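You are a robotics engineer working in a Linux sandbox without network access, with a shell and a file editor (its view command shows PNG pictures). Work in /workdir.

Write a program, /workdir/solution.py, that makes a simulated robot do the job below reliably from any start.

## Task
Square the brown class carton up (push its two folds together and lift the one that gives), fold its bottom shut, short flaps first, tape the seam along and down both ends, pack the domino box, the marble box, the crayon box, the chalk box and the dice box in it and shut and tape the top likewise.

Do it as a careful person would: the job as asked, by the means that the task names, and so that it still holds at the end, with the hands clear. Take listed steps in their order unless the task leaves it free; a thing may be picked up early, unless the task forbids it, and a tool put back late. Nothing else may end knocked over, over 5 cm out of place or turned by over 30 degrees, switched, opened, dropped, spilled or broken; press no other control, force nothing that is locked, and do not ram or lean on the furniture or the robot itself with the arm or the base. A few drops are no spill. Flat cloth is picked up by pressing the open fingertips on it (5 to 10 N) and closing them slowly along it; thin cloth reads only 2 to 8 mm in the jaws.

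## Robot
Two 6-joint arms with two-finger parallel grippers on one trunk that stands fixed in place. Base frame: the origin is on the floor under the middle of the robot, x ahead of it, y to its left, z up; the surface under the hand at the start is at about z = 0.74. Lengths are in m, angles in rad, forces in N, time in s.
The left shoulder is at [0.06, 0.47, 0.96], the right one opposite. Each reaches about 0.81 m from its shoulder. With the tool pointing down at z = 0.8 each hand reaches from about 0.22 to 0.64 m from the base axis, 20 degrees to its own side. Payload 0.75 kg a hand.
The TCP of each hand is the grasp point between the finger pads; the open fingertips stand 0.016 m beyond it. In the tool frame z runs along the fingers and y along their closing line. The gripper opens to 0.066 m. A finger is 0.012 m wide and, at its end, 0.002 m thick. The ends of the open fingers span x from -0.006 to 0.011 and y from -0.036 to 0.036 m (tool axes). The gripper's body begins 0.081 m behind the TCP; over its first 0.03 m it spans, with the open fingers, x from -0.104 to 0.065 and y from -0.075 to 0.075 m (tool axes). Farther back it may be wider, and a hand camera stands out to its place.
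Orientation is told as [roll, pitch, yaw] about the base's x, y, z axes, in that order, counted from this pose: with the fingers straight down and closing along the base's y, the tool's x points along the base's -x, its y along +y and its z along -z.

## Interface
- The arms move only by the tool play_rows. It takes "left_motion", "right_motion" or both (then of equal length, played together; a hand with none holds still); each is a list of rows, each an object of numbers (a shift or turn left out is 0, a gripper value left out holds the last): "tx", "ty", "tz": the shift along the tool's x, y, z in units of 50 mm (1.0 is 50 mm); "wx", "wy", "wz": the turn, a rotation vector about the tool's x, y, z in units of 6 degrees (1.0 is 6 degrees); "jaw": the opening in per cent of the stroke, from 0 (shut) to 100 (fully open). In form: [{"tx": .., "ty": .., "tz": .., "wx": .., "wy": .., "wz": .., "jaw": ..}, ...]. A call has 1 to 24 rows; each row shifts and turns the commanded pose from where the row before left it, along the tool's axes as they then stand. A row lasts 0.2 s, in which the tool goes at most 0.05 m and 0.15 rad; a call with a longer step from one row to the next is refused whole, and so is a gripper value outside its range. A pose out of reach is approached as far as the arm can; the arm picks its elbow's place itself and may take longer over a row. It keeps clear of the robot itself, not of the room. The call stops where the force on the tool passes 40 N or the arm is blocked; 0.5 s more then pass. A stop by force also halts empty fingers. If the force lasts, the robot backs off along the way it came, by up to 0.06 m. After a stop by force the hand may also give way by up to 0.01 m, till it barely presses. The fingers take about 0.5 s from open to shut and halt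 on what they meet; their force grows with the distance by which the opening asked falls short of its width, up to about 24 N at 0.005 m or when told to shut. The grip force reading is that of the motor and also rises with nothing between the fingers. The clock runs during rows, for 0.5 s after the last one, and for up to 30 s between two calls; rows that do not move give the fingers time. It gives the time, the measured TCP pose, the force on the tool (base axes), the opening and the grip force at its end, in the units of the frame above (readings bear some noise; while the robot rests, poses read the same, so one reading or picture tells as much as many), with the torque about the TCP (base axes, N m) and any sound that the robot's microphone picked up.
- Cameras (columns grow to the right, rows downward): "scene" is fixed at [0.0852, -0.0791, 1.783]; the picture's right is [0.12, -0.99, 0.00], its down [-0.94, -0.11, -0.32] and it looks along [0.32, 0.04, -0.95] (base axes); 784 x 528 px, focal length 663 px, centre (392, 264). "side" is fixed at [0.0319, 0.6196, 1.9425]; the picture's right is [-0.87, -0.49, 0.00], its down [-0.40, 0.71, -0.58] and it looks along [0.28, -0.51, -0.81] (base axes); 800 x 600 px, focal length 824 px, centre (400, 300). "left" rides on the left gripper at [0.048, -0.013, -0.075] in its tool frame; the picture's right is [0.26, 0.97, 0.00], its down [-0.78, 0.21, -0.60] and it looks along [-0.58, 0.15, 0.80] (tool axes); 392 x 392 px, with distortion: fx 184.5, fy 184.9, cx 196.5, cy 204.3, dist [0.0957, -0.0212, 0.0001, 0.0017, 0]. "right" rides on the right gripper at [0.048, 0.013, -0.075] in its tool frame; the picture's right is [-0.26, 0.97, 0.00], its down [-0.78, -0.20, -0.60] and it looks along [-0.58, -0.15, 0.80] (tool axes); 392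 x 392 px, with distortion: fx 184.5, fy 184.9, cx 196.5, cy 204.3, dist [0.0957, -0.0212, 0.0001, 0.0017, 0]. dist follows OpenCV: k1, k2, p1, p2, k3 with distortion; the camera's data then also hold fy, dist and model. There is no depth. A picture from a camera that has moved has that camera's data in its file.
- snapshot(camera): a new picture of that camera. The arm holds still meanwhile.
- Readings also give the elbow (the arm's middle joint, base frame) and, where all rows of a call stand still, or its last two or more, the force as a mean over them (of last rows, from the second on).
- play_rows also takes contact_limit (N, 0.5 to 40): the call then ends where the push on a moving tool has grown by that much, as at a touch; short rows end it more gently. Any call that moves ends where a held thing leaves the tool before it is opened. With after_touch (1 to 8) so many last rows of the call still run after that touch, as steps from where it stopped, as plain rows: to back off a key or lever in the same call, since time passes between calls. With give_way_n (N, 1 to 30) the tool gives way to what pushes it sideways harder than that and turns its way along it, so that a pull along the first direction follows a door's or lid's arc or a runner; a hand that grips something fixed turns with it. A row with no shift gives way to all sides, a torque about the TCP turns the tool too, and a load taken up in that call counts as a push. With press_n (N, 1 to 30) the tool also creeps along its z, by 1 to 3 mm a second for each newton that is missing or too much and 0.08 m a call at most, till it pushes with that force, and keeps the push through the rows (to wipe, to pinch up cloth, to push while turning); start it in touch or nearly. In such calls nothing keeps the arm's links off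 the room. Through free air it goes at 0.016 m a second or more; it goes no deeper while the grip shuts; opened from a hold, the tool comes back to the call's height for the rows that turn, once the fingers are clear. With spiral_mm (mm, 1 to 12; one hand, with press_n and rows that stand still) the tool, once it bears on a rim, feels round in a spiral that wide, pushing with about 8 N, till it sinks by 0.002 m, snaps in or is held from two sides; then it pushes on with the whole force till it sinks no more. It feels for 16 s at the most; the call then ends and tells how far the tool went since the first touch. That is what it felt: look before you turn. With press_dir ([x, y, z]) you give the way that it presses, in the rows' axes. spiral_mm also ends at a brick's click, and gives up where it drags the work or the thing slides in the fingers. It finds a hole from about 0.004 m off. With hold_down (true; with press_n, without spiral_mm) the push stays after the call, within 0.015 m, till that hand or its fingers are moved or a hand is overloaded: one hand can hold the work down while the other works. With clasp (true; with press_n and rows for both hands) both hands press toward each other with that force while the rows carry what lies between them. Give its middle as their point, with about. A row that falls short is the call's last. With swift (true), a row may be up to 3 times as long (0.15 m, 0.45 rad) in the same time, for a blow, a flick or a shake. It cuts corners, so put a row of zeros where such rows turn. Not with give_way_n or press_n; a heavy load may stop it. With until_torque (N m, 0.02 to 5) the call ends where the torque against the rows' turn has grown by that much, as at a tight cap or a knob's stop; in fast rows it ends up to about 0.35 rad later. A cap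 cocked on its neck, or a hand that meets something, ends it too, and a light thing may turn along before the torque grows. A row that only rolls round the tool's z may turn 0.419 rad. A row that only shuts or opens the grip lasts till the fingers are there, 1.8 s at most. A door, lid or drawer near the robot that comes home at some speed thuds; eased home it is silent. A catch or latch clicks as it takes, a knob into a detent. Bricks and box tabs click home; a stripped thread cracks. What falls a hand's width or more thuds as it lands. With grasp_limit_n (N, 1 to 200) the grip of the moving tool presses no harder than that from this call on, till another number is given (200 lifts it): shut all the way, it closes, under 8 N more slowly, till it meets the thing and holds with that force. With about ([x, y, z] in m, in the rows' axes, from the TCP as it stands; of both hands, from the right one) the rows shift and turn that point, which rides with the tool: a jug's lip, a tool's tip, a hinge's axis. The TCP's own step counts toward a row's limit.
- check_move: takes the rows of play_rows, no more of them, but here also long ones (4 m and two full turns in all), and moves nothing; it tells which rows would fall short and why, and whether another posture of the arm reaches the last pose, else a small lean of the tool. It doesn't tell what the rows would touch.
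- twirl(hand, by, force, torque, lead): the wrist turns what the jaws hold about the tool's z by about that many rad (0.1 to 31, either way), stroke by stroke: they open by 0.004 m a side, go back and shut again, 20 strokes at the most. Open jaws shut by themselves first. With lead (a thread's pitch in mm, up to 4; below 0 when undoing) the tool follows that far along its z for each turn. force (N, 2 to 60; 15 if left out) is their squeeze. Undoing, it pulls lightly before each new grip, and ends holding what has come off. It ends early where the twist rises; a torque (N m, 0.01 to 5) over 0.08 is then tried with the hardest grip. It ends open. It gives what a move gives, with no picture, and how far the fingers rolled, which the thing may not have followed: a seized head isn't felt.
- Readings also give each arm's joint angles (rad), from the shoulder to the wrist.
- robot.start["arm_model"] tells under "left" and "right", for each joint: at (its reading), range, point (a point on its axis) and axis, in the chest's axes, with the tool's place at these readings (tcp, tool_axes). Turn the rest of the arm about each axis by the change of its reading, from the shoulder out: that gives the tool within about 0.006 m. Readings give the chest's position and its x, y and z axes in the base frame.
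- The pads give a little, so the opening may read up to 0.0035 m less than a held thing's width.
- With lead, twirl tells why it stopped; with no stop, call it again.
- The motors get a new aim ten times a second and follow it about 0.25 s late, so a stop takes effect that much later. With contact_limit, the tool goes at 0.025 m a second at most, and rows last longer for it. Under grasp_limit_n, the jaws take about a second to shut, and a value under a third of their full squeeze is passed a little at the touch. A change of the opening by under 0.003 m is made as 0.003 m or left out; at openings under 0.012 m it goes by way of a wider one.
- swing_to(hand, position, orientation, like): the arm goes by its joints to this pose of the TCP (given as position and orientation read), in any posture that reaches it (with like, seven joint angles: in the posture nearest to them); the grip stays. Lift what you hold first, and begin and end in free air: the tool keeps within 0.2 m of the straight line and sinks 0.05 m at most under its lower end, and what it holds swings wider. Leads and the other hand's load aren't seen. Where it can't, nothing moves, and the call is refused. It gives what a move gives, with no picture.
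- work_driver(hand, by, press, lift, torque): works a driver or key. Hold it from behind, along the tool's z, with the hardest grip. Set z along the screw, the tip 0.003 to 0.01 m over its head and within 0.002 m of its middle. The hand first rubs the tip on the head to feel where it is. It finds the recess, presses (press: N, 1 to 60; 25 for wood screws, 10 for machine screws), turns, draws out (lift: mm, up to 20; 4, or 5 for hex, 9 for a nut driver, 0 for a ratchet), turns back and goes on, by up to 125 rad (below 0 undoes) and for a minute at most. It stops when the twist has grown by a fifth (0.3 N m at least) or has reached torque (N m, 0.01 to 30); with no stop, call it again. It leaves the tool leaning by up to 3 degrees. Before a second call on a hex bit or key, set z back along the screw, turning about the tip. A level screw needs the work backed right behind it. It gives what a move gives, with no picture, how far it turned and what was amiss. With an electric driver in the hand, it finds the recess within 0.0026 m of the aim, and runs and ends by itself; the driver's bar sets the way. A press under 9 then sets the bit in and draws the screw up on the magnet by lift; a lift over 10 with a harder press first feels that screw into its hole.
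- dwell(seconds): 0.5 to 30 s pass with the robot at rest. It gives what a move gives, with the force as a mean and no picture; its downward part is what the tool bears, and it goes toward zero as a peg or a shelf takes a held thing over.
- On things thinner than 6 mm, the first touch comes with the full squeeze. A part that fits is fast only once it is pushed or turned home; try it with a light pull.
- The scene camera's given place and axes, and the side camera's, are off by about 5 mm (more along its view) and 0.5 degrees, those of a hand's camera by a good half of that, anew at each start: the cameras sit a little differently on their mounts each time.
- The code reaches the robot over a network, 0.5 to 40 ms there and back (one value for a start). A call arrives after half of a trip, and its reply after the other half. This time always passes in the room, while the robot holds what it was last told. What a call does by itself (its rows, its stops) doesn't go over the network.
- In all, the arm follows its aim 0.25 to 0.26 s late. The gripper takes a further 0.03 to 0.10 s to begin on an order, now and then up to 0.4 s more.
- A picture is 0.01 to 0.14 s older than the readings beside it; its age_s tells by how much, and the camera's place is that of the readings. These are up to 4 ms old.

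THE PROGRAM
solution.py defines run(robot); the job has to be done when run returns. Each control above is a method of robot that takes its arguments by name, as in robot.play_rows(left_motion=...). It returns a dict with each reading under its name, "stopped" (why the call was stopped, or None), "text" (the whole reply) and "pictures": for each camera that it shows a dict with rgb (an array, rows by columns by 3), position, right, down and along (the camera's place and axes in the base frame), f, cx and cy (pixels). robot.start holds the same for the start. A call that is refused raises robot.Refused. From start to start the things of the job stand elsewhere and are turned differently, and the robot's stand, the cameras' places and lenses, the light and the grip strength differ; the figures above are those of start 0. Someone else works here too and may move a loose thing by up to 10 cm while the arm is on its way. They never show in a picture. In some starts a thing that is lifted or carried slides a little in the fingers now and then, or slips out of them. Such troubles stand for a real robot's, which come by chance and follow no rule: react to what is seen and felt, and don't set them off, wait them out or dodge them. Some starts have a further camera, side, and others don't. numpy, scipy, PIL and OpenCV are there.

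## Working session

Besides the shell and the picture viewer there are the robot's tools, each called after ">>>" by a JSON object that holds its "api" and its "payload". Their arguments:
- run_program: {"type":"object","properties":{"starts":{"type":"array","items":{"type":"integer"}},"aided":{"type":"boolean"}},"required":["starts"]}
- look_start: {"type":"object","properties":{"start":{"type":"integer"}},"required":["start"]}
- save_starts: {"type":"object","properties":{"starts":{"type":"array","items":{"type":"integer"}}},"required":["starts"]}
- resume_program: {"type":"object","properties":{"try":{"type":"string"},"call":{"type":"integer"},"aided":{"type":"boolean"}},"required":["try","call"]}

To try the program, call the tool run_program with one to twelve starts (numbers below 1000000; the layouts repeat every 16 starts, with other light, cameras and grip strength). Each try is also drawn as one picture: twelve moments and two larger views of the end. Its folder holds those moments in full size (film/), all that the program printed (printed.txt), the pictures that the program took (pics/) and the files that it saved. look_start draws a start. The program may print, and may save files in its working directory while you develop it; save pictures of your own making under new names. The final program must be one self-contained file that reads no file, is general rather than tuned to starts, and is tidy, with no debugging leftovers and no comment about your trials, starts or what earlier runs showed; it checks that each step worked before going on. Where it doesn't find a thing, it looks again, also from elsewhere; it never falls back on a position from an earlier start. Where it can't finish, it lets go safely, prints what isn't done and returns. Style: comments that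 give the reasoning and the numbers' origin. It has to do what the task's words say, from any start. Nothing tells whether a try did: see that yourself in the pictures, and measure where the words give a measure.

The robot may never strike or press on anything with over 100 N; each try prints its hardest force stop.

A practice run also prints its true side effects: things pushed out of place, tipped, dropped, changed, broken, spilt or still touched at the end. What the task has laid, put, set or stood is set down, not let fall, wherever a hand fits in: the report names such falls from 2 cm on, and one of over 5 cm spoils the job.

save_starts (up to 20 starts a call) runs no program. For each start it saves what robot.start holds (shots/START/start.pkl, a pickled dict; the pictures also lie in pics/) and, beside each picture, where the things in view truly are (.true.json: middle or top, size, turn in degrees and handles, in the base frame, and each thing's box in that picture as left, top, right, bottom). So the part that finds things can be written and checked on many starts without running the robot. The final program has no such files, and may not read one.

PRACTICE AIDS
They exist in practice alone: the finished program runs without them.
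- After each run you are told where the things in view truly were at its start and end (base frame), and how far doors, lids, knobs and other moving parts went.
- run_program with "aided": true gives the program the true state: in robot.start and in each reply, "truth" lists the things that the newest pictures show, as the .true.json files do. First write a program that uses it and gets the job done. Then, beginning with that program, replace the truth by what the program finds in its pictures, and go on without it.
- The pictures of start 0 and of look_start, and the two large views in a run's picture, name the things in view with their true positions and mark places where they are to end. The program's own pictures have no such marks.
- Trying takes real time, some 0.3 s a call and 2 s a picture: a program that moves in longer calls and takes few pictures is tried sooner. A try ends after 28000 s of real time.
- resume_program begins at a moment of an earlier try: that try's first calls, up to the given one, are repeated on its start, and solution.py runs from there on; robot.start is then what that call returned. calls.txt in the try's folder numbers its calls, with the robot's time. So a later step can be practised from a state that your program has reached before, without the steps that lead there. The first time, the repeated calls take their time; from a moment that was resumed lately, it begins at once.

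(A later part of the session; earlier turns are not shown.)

```bash
cd /workdir; wc -l src/*.py; cp -r src dev/src_ctx13; cat src/40_job.py
```

```text
    10 src/00_head.py
   344 src/10_arms.py
   202 src/20_things.py
   168 src/30_poses.py
   398 src/32_eyes.py
   170 src/35_tape.py
   814 src/40_job.py
  2106 total


# ---------------------------------------------------------------- the job
class Job:
    def __init__(self, robot):
        self.arms = Arms(robot)
        self.things = dict(BOUNDS)      # what the hands and the carton have to keep clear of
        self.eyes = Eyes(self.arms, self.things)
        self.blank = self.carton = self.gun = None
        self.gun_home = None            # where the gun is put back
        self.short_ends = 0             # how often running the tape on an end has been too short
        self.load = None                # the hand that carries the gun or a box, and the way to put that back

    def clearance(self, points, but=()):
        return min(thing.distance(points) for name, thing in self.things.items() if name not in but)

    def hand_room(self, hand, poses, opening=STROKE):
        return min(reach(hand, poses), self.clearance(np.vstack([hand_points(pose, opening) for pose in poses]), ['beyond']))

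    def park(self, *hands):
        self.arms.travel({hand: PARKED[hand] for hand in hands or HANDS}, dict.fromkeys(hands or HANDS, 100))

    @staticmethod
    def clear_of(hand, pose, by):
        """The pose backed off along the fingers by this much, or as far as the arm allows; or else straight above it."""
        choice = [backed(pose, by * part) for part in (1, 0.85, 0.7, 0.55)] + [shifted(backed(pose, by * part), by * 0.6 * Z) for part in (0.5, 0.25, 0)]
        return roomiest(choice, lambda pose, floor: reach(hand, [pose]), f'draw the {hand} hand back', 0.004, -0.03)

    @staticmethod
    def raised(hand, pose, by):
        """The pose lifted by this much, or as far as the arm allows, and drawn toward the shoulder if need be."""
        inward = unit(level(SHOULDER[hand] - pose[0]))
        choice = (shifted(pose, by * part * Z + near * inward) for part in (1, 0.75, 0.5, 0.25) for near in (0, 0.02, 0.04, 0.07))
        return next((pose for pose in choice if reach(hand, [pose]) > 0.004), pose)

    def arrive(self, goals, jaws, back=0.05, tolerance=0.003):
        """Travel to well behind the goals, take out the arms' errors nearer to them, and go in along the fingers."""
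        self.arms.travel({hand: self.clear_of(hand, pose, back + 0.06) for hand, pose in goals.items()}, jaws)
        for hand in goals:
            self.arms.correct(hand)
        self.arms.follow({hand: [self.clear_of(hand, pose, back)] for hand, pose in goals.items()}, step=0.025)
        self.arms.settle(*goals, rounds=2, tolerance=tolerance)
        self.arms.follow({hand: [pose] for hand, pose in goals.items()}, step=0.02)
        self.arms.settle(*goals, rounds=2, tolerance=tolerance)

    def withdraw(self, *hands, by=0.11):
        for hand in hands:
            self.arms.yield_up(hand)
        self.arms.follow({hand: [self.clear_of(hand, self.arms.aim[hand], by)] for hand in hands}, step=0.02)

    def unload(self, hand):
        """Lift a hand that presses on the carton straight up: on a slant it would drag the carton along."""
        self.arms.yield_up(hand)
        self.arms.shift(hand, 0.035 * Z, step=0.012)
        self.arms.settle(hand, rounds=1)

    def pinch(self, *hands):
        self.arms.grip(dict.fromkeys(hands, 0))
        for hand in hands:
            if not 0.0012 < self.arms.width(hand) < 0.008:
                raise Snag(f'the {hand} hand has no flap in its fingers')

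    def survey(self):
        self.park()
        self.eyes.calibrate()
        self.things.update(self.eyes.goods(self.eyes.blank()))
        self.find_gun()

    # -------------------------------------------------------- squaring up
    def stop_room(self, blank, ahead):
        return min(ROOM, self.hand_room('left', [stop_pose(blank, ahead, corner) for corner in (0, 50, 95)], 0))

    def stop_place(self, blank):
        return max((0, -0.015, 0.015), key=lambda ahead: self.stop_room(blank, ahead))

    def room_to_square(self, blank, floor=-1):
        def rooms():
            yield self.clearance(blank.footprint()) + 0.012
            yield self.hand_room('right', [lifter_pose(blank, 0), lifter_pose(blank, 97)])
            yield self.stop_room(blank, self.stop_place(blank))
            yield self.hand_room('right', self.tube_pinch(replace(blank, corner=45), 0, 35))
        return least_of(rooms(), floor)

    def make_room(self):
        """Slide the flat carton to where both folds can be reached and it can rise freely."""
        for _ in range(4):
            blank = self.blank
            if self.room_to_square(blank) > 0.8 * ROOM:
                return
            grid = itertools.product(np.arange(0.38, 0.5, 0.015), np.arange(-0.26, 0.0, 0.01), range(-110, -69, 5))
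            places = sorted((Blank(np.array([x, y, 0]), yaw) for x, y, yaw in grid),
                            key=lambda b: np.linalg.norm(b.footprint() - blank.footprint()))
            goal = roomiest(places, self.room_to_square, 'square the carton')
            self.note('slide', blank, goal, self.room_to_square(blank), self.room_to_square(goal))
            if self.room_to_square(blank) > max(0.004, self.room_to_square(goal) - 0.01):
                return
            self.slide_flat(goal)

    def slide_flat(self, goal):
        """The fingertips hold better on card than the card does on the table, so it follows them."""
        arms, blank, height = self.arms, self.blank, 0.028

        def presser(part):
            at = Blank(blank.middle + part * (goal.middle - blank.middle), blank.yaw + part * (goal.yaw - blank.yaw))
            return {'right': tip_at(at.at(0.09, z=height), frame(lean(at.u, 5), at.u))}

        self.arrive(presser(0), {'right': 100})
        arms.touch_down('right')
        height += (arms.pose('right')[0] - presser(0)['right'][0])[2]
        arms.go('right', presser(0)['right'])
        arms.press('right', 12)
        self.note('pressed', height, arms.force('right'))
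        arms.track(presser, np.linspace(0, 1, 7)[1:], pieces=3, free=Z)
        arms.settle('right', rounds=2, free=Z)
        self.withdraw('right')
        self.park('right')
        self.blank = replace(goal, corner=blank.corner)
        self.see_blank()

    def see_blank(self):
        self.blank = self.blank and self.eyes.tube(self.blank)
        if not self.blank or self.blank.corner < 10:
            self.blank = self.eyes.blank()

    def square(self):
        """The left hand stops one fold, the right hand pushes the other one toward it and lifts it as it gives."""
        self.see_blank()
        if self.blank.corner > 32:
            return
        self.make_room()
        arms, blank = self.arms, replace(self.blank, corner=max(0, self.blank.corner - 10))      # the fingers must not pass over the fold
        ahead = self.stop_place(blank)
        goals = {'left': stop_pose(blank, ahead), 'right': lifter_pose(blank, 0)}
        arms.travel({hand: shifted(pose, 0.09 * Z) for hand, pose in goals.items()}, {'left': 0, 'right': 100})
        arms.follow({hand: [shifted(pose, 0.02 * Z)] for hand, pose in goals.items()})
        arms.settle(*HANDS, rounds=2)
        arms.touch_down(*HANDS)
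        self.note('down', arms.pose('left')[0], arms.force('left'), arms.pose('right')[0], arms.force('right'))
        # Fingertips that drag on the table would wedge there, so they travel just over it.
        arms.go('right', shifted(lifter_pose(blank, blank.corner), Z * (arms.pose('right')[0][2] + 0.005 - goals['right'][0][2])))
        arms.settle('right', tolerance=0.002, rounds=3)
        slack = arms.force('right') @ blank.u
        for _ in range(16):
            arms.follow({'left': [arms.aim['left']], 'right': [shifted(arms.aim['right'], -0.007 * blank.u)]})
            self.note('push', *[(arms.force(hand) @ blank.u, arms.force(hand)[2], arms.missing(hand) @ blank.u, arms.pose(hand)[0][2]) for hand in HANDS])
            if arms.force('right') @ blank.u - max(slack, 0) > 12:
                break
            arms.correct('right', free=blank.u)
            arms.correct('left', free=Z, gain=0.6)
        else:
            raise Snag('the folds were not felt between the hands')
        # The fingers rise with the fold, for it would bind if it had to slide on them, and ease off if the push grows.
        felt = {'left': arms.pose('left')[0] - goals['left'][0], 'right': arms.pose('right')[0] - lifter_pose(blank, blank.corner)[0]}
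        push = -arms.missing('right') @ blank.u
        radius = WIDTH - push
        for corner in np.arange(blank.corner + 5, 101, 5):
            spoke = blank.u * cos(corner) + Z * sin(corner)
            poses = {'right': lifter_pose(blank, corner, radius)}
            if corner > 30:
                poses['left'] = stop_pose(blank, ahead, corner)
            arms.follow({hand: [shifted(pose, felt[hand])] for hand, pose in poses.items()}, step=0.01)
            if corner < 25 and arms.missing('right') @ spoke > -0.003:
                raise Snag('the fingers have slipped off the fold')
            if corner > 75 and arms.missing('left')[2] > 0.035:
                raise Snag('the left hand does not get up the wall')
            for hand in poses:
                arms.correct(hand, free=spoke if hand == 'right' else None, gain=0.6, limit=0.055)
            # Once the fold is up, half the push does; the whole of it would keep the soft left arm down on the table.
            eased = WIDTH - max(0.013, push * np.interp(corner, (15, 30), (1, 0.5)))
            radius = max(eased, radius + np.clip(0.001 * (arms.force('right') @ spoke - 12), 0, 0.006)) if corner > 15 else radius
        # Opened past square and kept there, the creases hold it up against its own weight.
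        arms.wait(20)
        for corner in range(90, 29, -10):
            arms.go('right', shifted(lifter_pose(blank, corner), felt['right'] - 0.025 * Z + 0.0004 * (90 - corner) * blank.u), step=0.012)
        arms.follow({'left': [backed(arms.aim['left'], 0.08)], 'right': [backed(arms.aim['right'], 0.1)]}, step=0.02)
        self.park()
        self.blank = self.eyes.tube(replace(blank, corner=45))
        if self.blank.corner < 30:
            raise Snag('the carton has not opened')

    @staticmethod
    def tube_pinch(tube, tilt, bend):
        """Fingers astride the uppermost bottom flap of the lying tube, straight above its centre of weight. The flap is
        level when they go round it. They bend it up, or their grip would press the tube flat. The three poses of that."""
        hinge = tube.at(WIDTH / 2 * cos(tube.corner), -WALL / 2, 0.002 + WIDTH * sin(tube.corner))
        up = Z * sin(bend) - tube.ahead * cos(bend)
        axes = frame(-up * cos(tilt) - tube.u * sin(tilt), tube.u)
        astride = hinge - tube.ahead * (FLAP - 0.022), axes
        return [backed(astride, 0.06), astride, (hinge + up * (FLAP - 0.022), axes)]

    def room_to_hold(self, carton, floor=-1):
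        def rooms():
            yield self.clearance(carton.footprint()) + 0.005
            for hand, pose in haul_poses(carton).items():
                yield reach(hand, [backed(pose, 0.05), pose])
        return least_of(rooms(), floor)

    def stand_up(self):
        """Take the tube by a bottom flap and stand it on its top flaps, so that the bottom is uppermost."""
        if self.carton:
            return      # the last try has left it standing after all
        self.square()
        arms, tube = self.arms, self.blank
        along = -WIDTH / 2 * cos(tube.corner)

        def path(option):
            tilt, bend, carton = option
            poses = self.tube_pinch(tube, tilt, bend)
            point, axes = pinch_pose(carton, 'far', along, tilt, 0)
            start, end = poses[-1], (point, axes @ turn(Z, 180))
            for part in np.linspace(0, 1, 9):
                point, axes = between(start, end, part)
                # The tube's lowest edge swings through below the hand and has to stay over the table.
                hang = (1.7 * FLAP + WALL) * sin(90 * part) + WIDTH * sin(tube.corner) * cos(90 * part)
                poses.append((point + Z * max(0.025, TABLE + hang + 0.03 - point[2]), axes))
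            return poses + [end]

        def room(option, floor):
            def rooms():
                yield self.clearance(option[2].footprint()) / 2
                poses = path(option)
                yield self.hand_room('right', poses + [backed(poses[-1], 0.04)])
            return least_of(rooms(), floor)

        # Relieved of its own weight, the tube opens by some 10 degrees more.
        places = Carton(np.array([0.4, -0.18, 0]), -55, RIM_ON_FLAPS, tube.corner + 11).nearby(0.05, 15)
        option = roomiest(((tilt, bend, carton) for carton in places for bend in (20, 30, 38) for tilt in (10, 20, 0, -15)),
                          room, 'stand the carton up', enough=0.02)
        self.note('stand', option, room(option, -1))
        poses = path(option)
        arms.travel({'right': shifted(poses[0], 0.09 * Z)}, {'right': 100})
        arms.go('right', poses[0])
        arms.settle('right', rounds=2)
        arms.go('right', poses[1], step=0.02)
        arms.go('right', shifted(poses[2], 0.004 * Z), step=0.012)
        arms.settle('right', rounds=2)
        self.pinch('right')
        arms.follow({'right': poses[3:-1]}, step=0.025)
        arms.settle('right', rounds=2)
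        arms.go('right', poses[-1], step=0.008)
        arms.settle('right', rounds=2, free=Z)
        self.leave(option[2], 'right')

    def leave(self, carton, *hands):
        """Let go of the carton, which should now be like this, and see how it is. The hands first rise off the flaps,
        for an arm lags on its way up, and a finger would hook the short flap."""
        self.arms.let_go(dict.fromkeys(hands, 100))
        self.arms.follow({hand: [self.raised(hand, backed(self.arms.aim[hand], 0.015), 0.06)] for hand in hands}, step=0.02)
        self.arms.follow({hand: [self.clear_of(hand, self.arms.aim[hand], 0.07)] for hand in hands})
        self.park(*hands)
        self.carton = self.eyes.carton(carton)

    def take_hold(self, hands=HANDS):
        poses = haul_poses(self.carton)
        self.arrive({hand: poses[hand] for hand in hands}, dict.fromkeys(hands, 100), tolerance=0.005)
        self.pinch(*hands)

    def haul(self, goal, hands=HANDS, lift=0.0, pieces=2):
        """With the long flaps in hand, bring the carton to the goal's place, corner angle and flap angles."""
        start = self.carton

        def poses(part):
            carton = start.toward(goal, part)
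            both = haul_poses(replace(carton, rim=carton.rim + lift * min(1, 4 * part, 4 - 4 * part)))
            return {hand: both[hand] for hand in hands}

        self.arms.track(poses, np.linspace(0, 1, 9)[1:], pieces, limit=0.025)
        self.carton = goal

    def fetch(self):
        """Have the right hand drag the carton to where the left hand can take hold of it too."""
< truncated lines 281-571 >
            return self.hand_room(clasp.hand, [ends[0]] + [clasp.pose(box, 0) for box in path] + [ends[1]])

        clasps = [roomiest((Clasp(hand, edge * (sign, sign, 1), *option) for option in options), lambda clasp, floor: room(clasp),
                           'clasp the carton', least=-np.inf) for hand, sign in zip(HANDS, (1, -1))]
        return min(map(room, clasps)), clasps

    def carry(self, path, clasps, give, outcome):
        """Clasp the carton so that each soft arm gives way by `give` (about 2 mm a newton), and take it through these poses."""
        arms = self.arms

        def poses(box, squeeze):
            return {clasp.hand: clasp.pose(box, squeeze) for clasp in clasps}

        def move(box, squeeze, step):
            arms.follow({hand: [pose] for hand, pose in poses(box, squeeze).items()}, step=step)
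            for clasp in clasps:
                arms.correct(clasp.hand, free=box[1] @ clasp.out, gain=0.6, limit=0.035)
            lack = give + np.mean([arms.missing(clasp.hand) @ box[1] @ clasp.out for clasp in clasps])
            self.note('   carry', squeeze, lack, *[arms.force(hand) @ box[1] @ clasps[0].out for hand in HANDS], *[arms.missing(hand) for hand in HANDS])
            return lack

        self.arrive(poses(path[0], -ROOM), dict.fromkeys(HANDS, 100), 0.03, 0.005)
        squeeze = -0.008
        while (lack := move(path[0], squeeze, 0.008)) > 0.002:
            squeeze += min(lack, 0.01)
            if squeeze > give + 0.025:
                raise Snag('the carton is not felt between the hands')
        for count, box in enumerate(path[1:]):
            if count == len(path) // 2:
                self.carton = outcome       # should the rest fail, the search for it sets out from the nearer end
            squeeze = min(squeeze + 0.5 * move(box, squeeze, 0.016), give + 0.025)
        move(path[-1], squeeze - give, 0.008)
        arms.follow({hand: [pose] for hand, pose in poses(path[-1], -ROOM).items()}, step=0.008)
        self.withdraw(*HANDS)
        self.park()
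        self.carton = self.eyes.carton(outcome)

    def slide(self, goal, good_enough):
        """Slide the shut carton to the goal, in as few strokes as the left arm's reach allows."""
        holds = list(itertools.product((62, 70, 78), (-1, 1), (20, 0)))

        def strokes():
            rest = goal.yaw - self.carton.yaw
            for count in range(1 + int(abs(rest) / 115), 6):
                for aside, bulge in (0, 0), (0, -0.02), (-0.02, -0.02), (0.02, 0), (-0.03, -0.04):
                    stage = replace(goal, yaw=self.carton.yaw + rest / count, middle=goal.middle + aside * Y * (count > 1))
                    cartons = [self.carton.toward(stage, part) for part in np.linspace(0, 1, 7)]
                    for carton in cartons[1:-1]:
                        carton.middle = carton.middle + bulge * Y
                    free = self.clearance(np.vstack([carton.footprint() for carton in cartons[1:]])) + 0.005
                    if free > 0:
                        path = [carton.pose() for carton in cartons]
                        room, clasps = self.plan_clasps(path, cartons[3].edge_toward(way(115), 0.012), holds)
                        yield min(room, free), path, clasps, stage

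        for _ in range(6):
            if abs(goal.yaw - self.carton.yaw) < 25 and good_enough(self.carton):
                return
            room, path, clasps, stage = roomiest(strokes(), lambda stroke, floor: stroke[0], 'turn the carton', enough=0.01, least=-0.005)
            self.note('stroke', room, *clasps, stage)
            self.carry(path, clasps, 0.007, stage)
        raise Snag('the carton does not turn')

    def turn_over(self):
        """The carton is lifted clear of everything, rolled over about the diagonal between the hands and set down."""
        def plan(start):
            edge = start.edge_toward(Y, -0.02)      # near the open side, which is to be the top
            diagonal = start.yaw + bearing(edge)
            aloft = Carton(np.array([0.39, -0.08, 0]), start.yaw + near_angle(95 - diagonal, 0), TABLE + 0.3).pose()
            down = replace(start, yaw=2 * diagonal - start.yaw, rim=RIM_ON_BOTTOM, flaps=dict.fromkeys(start.flaps, 0.0))
            landed = down.pose()[0], start.pose()[1] @ turn(level(edge), 180)
            rolls = [(aloft[0], aloft[1] @ turn(level(edge), -roll)) for roll in range(0, 181, 20)]
            raised = shifted(start.pose(), 0.04 * Z)
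            path = [start.pose(), shifted(start.pose(), 0.015 * Z), raised, between(raised, rolls[0], 0.5), *rolls]
            path += [between(rolls[-1], shifted(landed, 0.1 * Z), 0.5)] + [shifted(landed, height * Z) for height in (0.07, 0.02, 0, -0.012)]
            return *self.plan_clasps(path, edge, [(35, 1)]), path, replace(down, yaw=near_angle(down.yaw, -45, 180))

        places = replace(self.carton, middle=np.array([0.385, -0.165, 0]), yaw=near_angle(-120, self.carton.yaw, 180)).nearby(0.02, 5)
        goal = roomiest(places, lambda carton, floor: min(plan(carton)[0], self.clearance(carton.footprint())), 'turn the carton over', 0.02)
        self.slide(goal, lambda carton: plan(carton)[0] > 0.008)
        room, clasps, path, down = plan(self.carton)
        self.note('over', room)
        self.carry(path, clasps, 0.013, down)

    # -------------------------------------------------------- packing
    def floor(self, place):
        """The height of what a box at this place stands on."""
        if self.carton.holds(place):
            return FLOOR
        return TABLE + BOARD[2] * (self.things['board'].distance([level(place) + TABLE * Z]) <= 0)

    def box_in(self, views, name, near=None):
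        def where(place):       # the gun is as blue as the chalk box
            return 0.15 < place[0] < 0.85 and abs(place[1]) < 0.8 and min(self.things[part].distance([place]) for part in ('gun', 'reel')) > 0.01

        return self.eyes.box_in(views, name, self.floor, where, near)

    def room_to_grip(self, hand, name, box, grip, floor=-1):
        """The fingers pass between the boxes by a near look, and need less room there than elsewhere."""
        def rooms():
            pose = box_grip(box, *grip)
            yield reach(hand, [backed(pose, 0.06), pose, shifted(pose, 0.05 * Z)]) + 0.005
            hull = np.vstack([hand_points(each, STROKE) for each in (pose, backed(pose, 0.06))])
            yield min(self.clearance(hull, ['beyond', 'board', name]) + 0.014, self.carton.block().distance(hull) + 0.005)
        return least_of(rooms(), floor)

    def stowing_grip(self, name, box):
        """The right hand's better hold for stowing the box from this place, and the room it has."""
        return max((self.room_to_grip('right', name, box, grip), grip) for grip in ((1, PACKING_PITCH, -1), (-1, PACKING_PITCH, -1)))

    def plan_hand_over(self, name):
        """The left hand's hold on a box, and a place on the table where it can leave the box for the right hand."""
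        box, size = self.things[name], BOXES[name]
        grips = ((toward, pitch, camera, tilt) for tilt in (0, 8, -8, 15, -15) for pitch in (25, 15, 35, 45) for camera in (-1, 1) for toward in (1, -1))
        grip = roomiest(grips, lambda grip, floor: self.room_to_grip('left', name, box, grip, floor), f'take the {name} box', enough=0.021)

        def room(spot, floor):
            def rooms():
                yield min(self.clearance(spot.footprint(), [name]), self.carton.block().distance(spot.footprint())) + 0.005
                yield self.room_to_grip('left', name, spot, (1, *grip[1:3]), floor)
                yield self.stowing_grip(name, spot)[0]
            return least_of(rooms(), floor)

        grid = itertools.product(np.arange(0.25, 0.56, 0.015), np.arange(-0.08, 0.16, 0.015), range(0, 211, 15))
        spots = (Block(np.array([x, y, TABLE + size[2]]), yaw, *size)
                 for x, y, yaw in sorted(grid, key=lambda g: np.hypot(g[0] - 0.32, g[1] - 0.04) + abs(g[2] - 105) / 1500))
        spot = roomiest(spots, room, f'hand the {name} box over', enough=0.021)
        self.note('hand over', name, grip, self.room_to_grip('left', name, box, grip), spot.top, spot.yaw, room(spot, -1))
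        return grip, spot

    def take(self, hand, name, grip):
        """Pick a box up; the fingers have 5 mm to spare on either side, so the hand looks from near by first."""
        arms, box = self.arms, self.things[name]
        pose = self.clear_of(hand, box_grip(box, *grip), 0.07)
        arms.travel({hand: self.raised(hand, pose, 0.18 if hand == 'right' else 0.08)}, {hand: 100})
        arms.go(hand, pose)
        arms.settle(hand, rounds=2)
        seen = self.box_in([self.eyes.view(hand)], name, box)
        if seen is None or np.linalg.norm(seen.top - box.top) > 0.025 or abs(near_angle(seen.yaw - box.yaw, 0, 180)) > 15:
            raise Snag(f'the {name} box is not where it was')
        box = self.things[name] = replace(seen, yaw=near_angle(seen.yaw, box.yaw, 180))
        pose = box_grip(box, *grip)
        arms.go(hand, backed(pose, 0.032), step=0.02)
        arms.settle(hand, tolerance=0.002)
        arms.go(hand, pose, step=0.012)
        arms.settle(hand, rounds=1, tolerance=0.002)
        self.note('at box', arms.missing(hand), arms.force(hand))
        if arms.missing(hand)[2] < -0.009:
            raise Snag(f'a finger has come down on the {name} box')
        arms.grip({hand: 0})
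        if abs(arms.width(hand) - box.width + 0.001) > 0.005:
            raise Snag(f'the {name} box is not in the fingers')
        self.load = hand, lambda: self.set_down(hand, box_grip(box, *grip[:3]))
        arms.go(hand, self.raised(hand, pose, ALOFT), step=0.02)

    def set_down(self, hand, pose):
        arms = self.arms
        arms.travel({hand: self.raised(hand, pose, ALOFT + 0.06 * (hand == 'right'))}, step=0.03)
        arms.go(hand, shifted(pose, 0.02 * Z), step=0.025)
        arms.settle(hand, rounds=2)
        arms.go(hand, shifted(pose, -0.003 * Z), step=0.008)
        arms.let_go({hand: 100})
        self.load = None
        arms.go(hand, self.clear_of(hand, arms.aim[hand], 0.05), step=0.02)
        arms.go(hand, self.raised(hand, arms.aim[hand], 0.16 if hand == 'right' else 0.08))

    def stow(self, name):
        arms, path = self.arms, stowing(self.carton, name)
        arms.go('right', self.raised('right', arms.aim['right'], path[0][0][2] - arms.aim['right'][0][2] + 0.01), step=0.025)
        arms.travel({'right': path[0]}, step=0.03)
        arms.settle('right', rounds=2)
        for pose in path[1:]:
            arms.go('right', pose, step=0.012)
            self.note('stow', arms.missing('right'), arms.force('right'))
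            # Friction keeps a sinking arm about 12 mm above its aim, until the bias has made up for that.
            if arms.missing('right')[2] < -0.022:
                raise Snag(f'the {name} box has met something on its way in')
            arms.correct('right', free=Z if arms.force('right')[2] > 4 else None)
        arms.let_go({'right': 100 * min(1, (BOXES[name][1] + 0.011) / STROKE)})
        self.load = None
        arms.follow({'right': [backed(path[-1], 0.03), shifted(path[2], 0.01 * Z), path[1], path[0]]}, step=0.015)

    def pack(self, name):
        self.true_up()
        self.keep_at_bench(0.008)
        for other in [each for each in BOXES if each in self.things]:
            self.things[other] = self.box_in([self.eyes.view()], other) or self.things[other]
        box = self.things[name]
        if self.carton.holds(box.top):
            del self.things[name]
            return
        if self.stowing_grip(name, box)[0] < 0.018:
            grip, spot = self.plan_hand_over(name)
            self.take('left', name, grip)
            self.things[name] = spot
            self.set_down('left', box_grip(spot, 1, *grip[1:3]))
            self.park('left')
        self.take('right', name, self.stowing_grip(name, self.things[name])[1])
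        self.stow(name)
        self.arms.grip({'right': 100})
        seen = self.box_in([self.eyes.view('right')], name, slot(self.carton, name))
        self.note('packed', seen and (seen.top - slot(self.carton, name).top) @ turn(Z, self.carton.yaw))
        if seen is None or not self.carton.holds(seen.top):
            raise Snag(f'the {name} box is not to be seen in the carton')
        del self.things[name]
        self.park()
        self.carton = self.eyes.carton(self.carton)

    # -------------------------------------------------------- the whole of it
    def come_away(self):
        """Put back what is carried, let go and park. Each move is tried, whatever became of the one before."""
        arms = self.arms
        moves = []
        if self.load and arms.width(self.load[0]) > 0.012:
            carrier, put_back = self.load
            moves += [lambda: arms.go(carrier, self.raised(carrier, arms.pose(carrier), max(0.06, 1.03 - arms.pose(carrier)[0][2])), step=0.02), put_back]
        for hand in reversed(HANDS):       # the right hand pushes, the left one holds
            arms.yield_up(hand)
            if np.linalg.norm(arms.pose(hand)[0] - PARKED[hand][0]) > 0.05:
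                moves += [lambda hand=hand: arms.let_go({hand: 100 * min(1, (arms.width(hand) + 0.012) / STROKE)}),
                          lambda hand=hand: arms.go(hand, self.raised(hand, self.clear_of(hand, arms.pose(hand), 0.03), 0.03), step=0.015),
                          lambda hand=hand: arms.go(hand, self.raised(hand, arms.pose(hand), max(0.06, 1.05 - arms.pose(hand)[0][2])))]
        for move in moves + [self.park]:
            try:
                move()
            except Snag as snag:
                print(f'While coming away: {snag}.')
        self.load = None

    def persist(self, what, step):
        """Every step sets out from what is seen, so that it can be tried again."""
        for tries_left in reversed(range(4)):
            try:
                return step()
            except Snag as snag:
                print(f'Trying to {what}: {snag}.')
                self.note('SNAG', what, snag, trail(snag))
                self.check('snag')
                self.come_away()
                if not tries_left:
                    raise
                if self.carton:
                    self.carton = self.eyes.carton(self.carton)

    def steps(self):
        def sealing(side):
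            return [(f'shut the {side} and tape one half of it', self.tape_half), ('turn the carton round', self.turn_round),
                    (f'tape the other half of the {side}', self.tape_half)]

        return [('look round', self.survey), ('square the carton up', self.square), ('stand the carton up', self.stand_up),
                ('pull the carton square', self.true_up), *sealing('bottom'), ('turn the carton over', self.turn_over),
                *((f'pack the {name} box', partial(self.pack, name)) for name in BOXES), *sealing('top')]
```

```bash
cd /workdir; sed -n 280,572p src/40_job.py
```

```text
            self.arms.settle('right', rounds=2, limit=0.025)
            self.leave(goal, 'right')
        raise Snag('the carton is out of the left hand\'s reach')

    def spread_and_leave(self):
        """Bend the long flaps outward, out of the way; card keeps about half of a bend."""
        self.haul(replace(self.carton, flaps={**self.carton.flaps, 'near': -32, 'far': -32}))
        self.check('spread')
        self.haul(replace(self.carton, flaps={**self.carton.flaps, 'near': -13, 'far': -13}), pieces=1)
        self.arms.settle(*HANDS, rounds=2, limit=0.025)
        self.leave(self.carton, *HANDS)

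    def room_to_shut(self, carton, floor=-1):
        def rooms():
            yield self.clearance(carton.footprint()) + 0.008
            for pose in (folder_pose(carton, 58), straddle_pose(carton), anchor_pose(carton, 90), end_pusher_pose(carton, 'left', 115)):
                yield reach('left', [pose])
            for pose in end_pusher_pose(carton, 'right', -15), span_pose(carton, 0.06):
                yield reach('right', [pose])
            for face, along in (END, 0), (TOP, 0.13):
                yield reach('right', [holding(gun_pose(carton, face.place(along, 0, 0.03), face.tilt))])
        return least_of(rooms(), floor)

    def bench(self, rim):
        """The place at which the carton is shut and taped: both hands and the gun have to reach it."""
        best = roomiest(Carton(np.array([0.37, -0.165, 0]), -47, rim).nearby(0.04, 10), self.room_to_shut, 'shut the carton', enough=0.03)
        self.note('bench', best, self.room_to_shut(best))
        return best

    def keep_at_bench(self, needed):
        """The light carton wanders as it is worked on, and is brought back when that leaves too little room."""
        goal = replace(self.bench(self.carton.rim), corner=self.carton.corner, flaps=self.carton.flaps)
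        goal.yaw = near_angle(goal.yaw, self.carton.yaw)
        needed = min(needed, self.room_to_shut(goal) - 0.008)
        self.note('room', self.room_to_shut(self.carton), needed)
        if max(self.carton.flaps[side] for side in SIDES) > 20:
            self.slide(goal, lambda carton: self.room_to_shut(carton) > needed)
        for _ in range(2):
            if self.room_to_shut(self.carton) > needed:
                return
            self.fetch()
            self.take_hold()
            self.haul(goal, lift=0.01)
            self.arms.settle(*HANDS, rounds=2, free=Z, limit=0.025)
            self.leave(goal, *HANDS)

    def shear(self, corner):
        """Hold the standing carton at this corner angle for a while."""
        start = self.carton
        goal = roomiest(replace(start, corner=corner).nearby(), lambda goal, floor: least_of(
            (self.room_to_hold(start.toward(goal, part), floor) for part in (1, 0.6)), floor), 'pull the carton square')
        self.note('shear', self.room_to_hold(start), goal, self.room_to_hold(goal))
        self.haul(goal, pieces=3)
        self.arms.settle(*HANDS, rounds=2, limit=0.025)
        self.check('sheared')
        self.arms.wait(30)
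        self.haul(replace(self.carton, corner=90), pieces=3)

    def true_up(self):
        """The creases spring back to a slant, at which the push on the short flaps would flatten the carton. Pulled
        as far past square and kept there, they settle near square. The long flaps are then spread."""
        past = 47
        for attempt in range(5):
            slant = 90 - self.carton.corner
            if abs(slant) < 6 and max(self.carton.flaps[side] for side in SIDES) < -6:
                return
            self.fetch()
            self.take_hold()
            if abs(slant) >= 6:
                # A crease keeps about three quarters of any further bend.
                past = min(past + slant / 0.75, 60) if attempt and slant > 0 else past
                self.shear(90 + (past if slant > 0 else -35))
            self.haul(replace(self.bench(self.carton.rim), flaps=self.carton.flaps), lift=0.012)
            self.spread_and_leave()
        raise Snag('the carton does not stay square')

    # -------------------------------------------------------- shutting
    def fold_short_flaps(self):
        """Both at once, so that the two pushes cancel and the light carton stays where it is."""
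        self.keep_at_bench(0.004)
        arms, carton = self.arms, self.carton

        def poses(angle):
            return {end: end_pusher_pose(carton, end, angle) for end in ENDS}

        self.arrive(poses(min(carton.flaps[end] for end in ENDS) - 15), dict.fromkeys(HANDS, 50))
        # Card keeps more of a sharper bend, but the boxes leave room for only 20 degrees past level.
        for angles in np.array_split(np.linspace(-5, 110 if carton.rim == RIM_ON_BOTTOM else 115, 13), 5):
            arms.track(poses, angles)
            if max(arms.force(hand)[2] for hand in HANDS) > 18:
                raise Snag('a short flap does not give')
        arms.settle(*HANDS, rounds=2)
        self.check('short in')
        arms.wait(30)
        arms.track(poses, (100, 80, 60, 45))
        self.withdraw(*HANDS)
        self.park()
        self.carton = self.eyes.carton(replace(carton, flaps={**carton.flaps, 'left': 68, 'right': 68}))
        if min(self.carton.flaps[end] for end in ENDS) < 45:
            raise Snag('a short flap has not stayed down')

    def crease_far_flap(self):
        """A long flap jams on short flaps that have sprung up, so the right hand holds those down until the far flap
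        is over them. That flap is creased in the left hand's grip, since a push would only shove the carton along."""
        arms, carton = self.arms, self.carton
        self.arrive({'right': span_pose(carton, 0.05)}, {'right': 100}, back=0.03)
        arms.go('right', span_pose(carton, -0.008), step=0.012)
        arms.settle('right', rounds=2)
        self.arrive({'left': folder_pose(carton, carton.flaps['far'])}, {'left': 100})
        self.pinch('left')

        def folder(angle):
            return {'left': folder_pose(carton, angle)}

        arms.track(folder, np.linspace(carton.flaps['far'], 58, 10)[1:], pieces=3, limit=0.025)
        self.check('far in')
        arms.wait(4)
        arms.track(folder, (48, 38), limit=0.025)
        arms.let_go({'left': 70})
        self.withdraw('left', by=0.07)

    def fold_far_flap(self):
        self.keep_at_bench(0.018)
        arms, carton = self.arms, self.carton
        creased = carton.flaps['far'] > 20
        if not creased:
            self.crease_far_flap()
            carton.flaps = {**carton.flaps, 'left': 90, 'right': 90, 'far': 35}

        def pusher(angle):
            return {'left': anchor_pose(carton, angle)}

        self.arrive(pusher(15), {'left': 0}, back=0.02)
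        arms.track(pusher, range(22, 72, 6), pieces=3)
        if not creased:
            arms.yield_up('right')
            arms.shift('right', 0.12 * Z, step=0.02)
        arms.track(pusher, (80, 90), pieces=2, free=Z)
        arms.press('left', 13)
        arms.settle('left', rounds=2, free=Z)
        self.park('right')
        self.see_held('far')

    def see_held(self, side):
        """See where the carton has got to, now that the left hand holds this flap down."""
        before, self.carton = self.carton, self.eyes.carton(replace(self.carton, flaps={**self.carton.flaps, side: 90}))
        moved = np.linalg.norm(self.carton.corners() - before.corners(), axis=1).max()
        if moved > 0.05 or self.arms.missing('left')[2] > 0.015:
            raise Snag('the carton has slid from under the left hand')

    def fold_near_flap(self):
        """The left hand holds the carton down meanwhile, and then takes over both flaps."""
        arms, carton = self.arms, self.carton

        def pusher(angle):
            return {'right': side_pusher_pose(carton, angle)}

        first = min(carton.flaps['near'], 20) - 15
        self.arrive(pusher(first), {'right': 100})
        arms.track(pusher, np.linspace(first, 68, 10)[1:], pieces=4)
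        carton.flaps = {**carton.flaps, 'near': 45}
        arms.track(pusher, (78, 88), pieces=2, free=Z)
        arms.press('right', 7)
        self.unload('left')
        self.straddle()
        self.withdraw('right', by=0.1)
        self.park('right')
        self.see_held('near')

    def shut(self):
        """Fold whatever is not down yet, the short flaps first. The left hand stays on the long flaps."""
        if min(self.carton.flaps[side] for side in SIDES) > 20 and self.seam_taped().sum() > 2:
            self.keep_at_bench(0.012)
            self.straddle()
            return
        if self.carton.flaps['far'] <= 20 and min(self.carton.flaps[end] for end in ENDS) < 45:
            self.true_up()
            self.fold_short_flaps()
        self.fold_far_flap()
        self.fold_near_flap()

    def straddle(self):
        pose = straddle_pose(self.carton)
        self.arrive({'left': shifted(pose, 0.015 * Z)}, {'left': 100}, back=0.02)
        self.arms.go('left', pose, step=0.006)
        self.arms.press('left', 13)
        self.arms.settle('left', rounds=2, free=Z)

    # -------------------------------------------------------- taping
    @staticmethod
    def way_to(gun):
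        """Poses from high above the gun down to its handle. If the gun points straight away from the shoulder, the
        wrist would be stretched out and rolled to its stop: the hand then comes in on a curve and grips a little askew."""
        def path(option):
            skew, side = option
            keys = [shifted(holding(replace(gun, yaw=gun.yaw + side * (skew + swing)).pose()), height * Z)
                    for swing, height in ((35, 0.26), (25, 0.11), (0, 0.04), (0, 0))]
            return [between(a, b, part) for a, b in zip(keys, keys[1:-1]) for part in np.arange(4) / 4] + keys[-2:]

        return path(roomiest(itertools.product((0, 4, 8, 12), (-1, 1)), lambda option, floor: reach('right', path(option)),
                             'take the gun', enough=0.015))

    def take_gun(self):
        arms = self.arms
        arms.travel({'right': self.way_to(self.gun)[0]}, {'right': 90})
        self.find_gun([self.eyes.view('right')])
        path = self.way_to(self.gun)
        arms.travel({'right': path[0]})
        arms.follow({'right': path[1:-2]})
        arms.correct('right')
        arms.go('right', path[-2])
        arms.settle('right')
        gun, seen = self.gun, self.find_gun([self.eyes.view('right')])
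        if np.linalg.norm(seen.handle - gun.handle) > 0.02:
            raise Snag('the gun has been moved')
        path = self.way_to(self.gun)
        arms.go('right', path[-1], step=0.015)
        arms.settle('right', rounds=1)
        arms.grip({'right': 0})
        if not 0.017 < arms.width('right') < 0.028:
            raise Snag('the handle of the gun is not in the fingers')
        self.load = 'right', self.put_gun_back
        arms.follow({'right': path[-2::-1]}, step=0.025)

    def find_gun(self, views=()):
        self.gun = views and self.eyes.gun_in(views, self.gun) or self.eyes.gun()
        # It lands up to 1 cm from where it is put, which must not add up; farther off, someone has given it a new place.
        if not self.gun_home or np.linalg.norm(self.gun.handle - self.gun_home.handle) > 0.035:
            self.gun_home = self.gun
        self.things.update(self.gun.blocks())
        return self.gun

    def put_gun_back(self):
        arms, path = self.arms, self.way_to(self.gun_home)
        arms.travel({'right': path[0]}, step=0.035)
        arms.follow({'right': path[1:-3]})
        arms.correct('right')
        arms.follow({'right': path[-3:-1]})
        arms.settle('right', rounds=3)
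        arms.go('right', shifted(path[-1], -0.004 * Z), step=0.01)
        arms.let_go({'right': 90})
        self.load = None
        arms.follow({'right': path[-2::-1]})

    def tape_half(self):
        """From the middle along the seam and down the right end, while the left hand holds the carton and its flaps."""
        self.shut()
        self.take_gun()
        taper = Taper(self.arms, self.carton)
        taper.draw(-0.02)
        self.note('seam', taper.side, taper.level)
        taper.end(0.004 * self.short_ends)
        taper.fly((0.16, 0.05, 90), (0.1, 0.1, 66))
        self.put_gun_back()
        self.unload('left')
        self.withdraw('left', by=0.08)
        self.park()
        self.carton = self.eyes.carton(self.carton)
        if not self.seam_taped()[6:].all():
            raise Snag('the tape has a gap')
        poses = (end_viewing_pose(self.carton, skew) for skew in (0, -15, -30, -45))
        self.arms.travel({'right': roomiest(poses, lambda pose, floor: reach('right', [pose]), 'look at the end')})
        taped = self.eyes.view('right').taped(self.carton, END, (-0.011, -0.03, -0.048))
        self.park('right')
        self.short_ends = 0 if taped.all() else self.short_ends + 1
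        if self.short_ends:
            raise Snag('the tape does not reach down the end')

    def seam_taped(self):
        """Whether each twelfth of the seam, from left to right, has tape on it."""
        return self.eyes.view().taped(self.carton, TOP, (np.arange(12) - 5.5) * LENGTH / 12)

    def turn_round(self):
        """The gun would twist in the fingers if it pushed on the left end, so the carton is turned half round instead."""
        goal = self.bench(self.carton.rim)
        self.slide(replace(goal, yaw=goal.yaw + 180, flaps=self.carton.flaps), lambda carton: self.room_to_shut(half_turned(carton)) > 0.012)
        self.carton = half_turned(self.carton)

    # -------------------------------------------------------- carrying between the hands
    def plan_clasps(self, path, edge, options):
        """The best holds for the left hand on this edge and the right hand on the opposite one, and the room they leave."""
        def room(clasp):
            ends = [backed(clasp.pose(box, -ROOM), 0.03) for box in (path[0], path[-1])]
            return self.hand_room(clasp.hand, [ends[0]] + [clasp.pose(box, 0) for box in path] + [ends[1]])

        clasps = [roomiest((Clasp(hand, edge * (sign, sign, 1), *option) for option in options), lambda clasp, floor: room(clasp),
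                           'clasp the carton', least=-np.inf) for hand, sign in zip(HANDS, (1, -1))]
        return min(map(room, clasps)), clasps

    def carry(self, path, clasps, give, outcome):
        """Clasp the carton so that each soft arm gives way by `give` (about 2 mm a newton), and take it through these poses."""
        arms = self.arms
```

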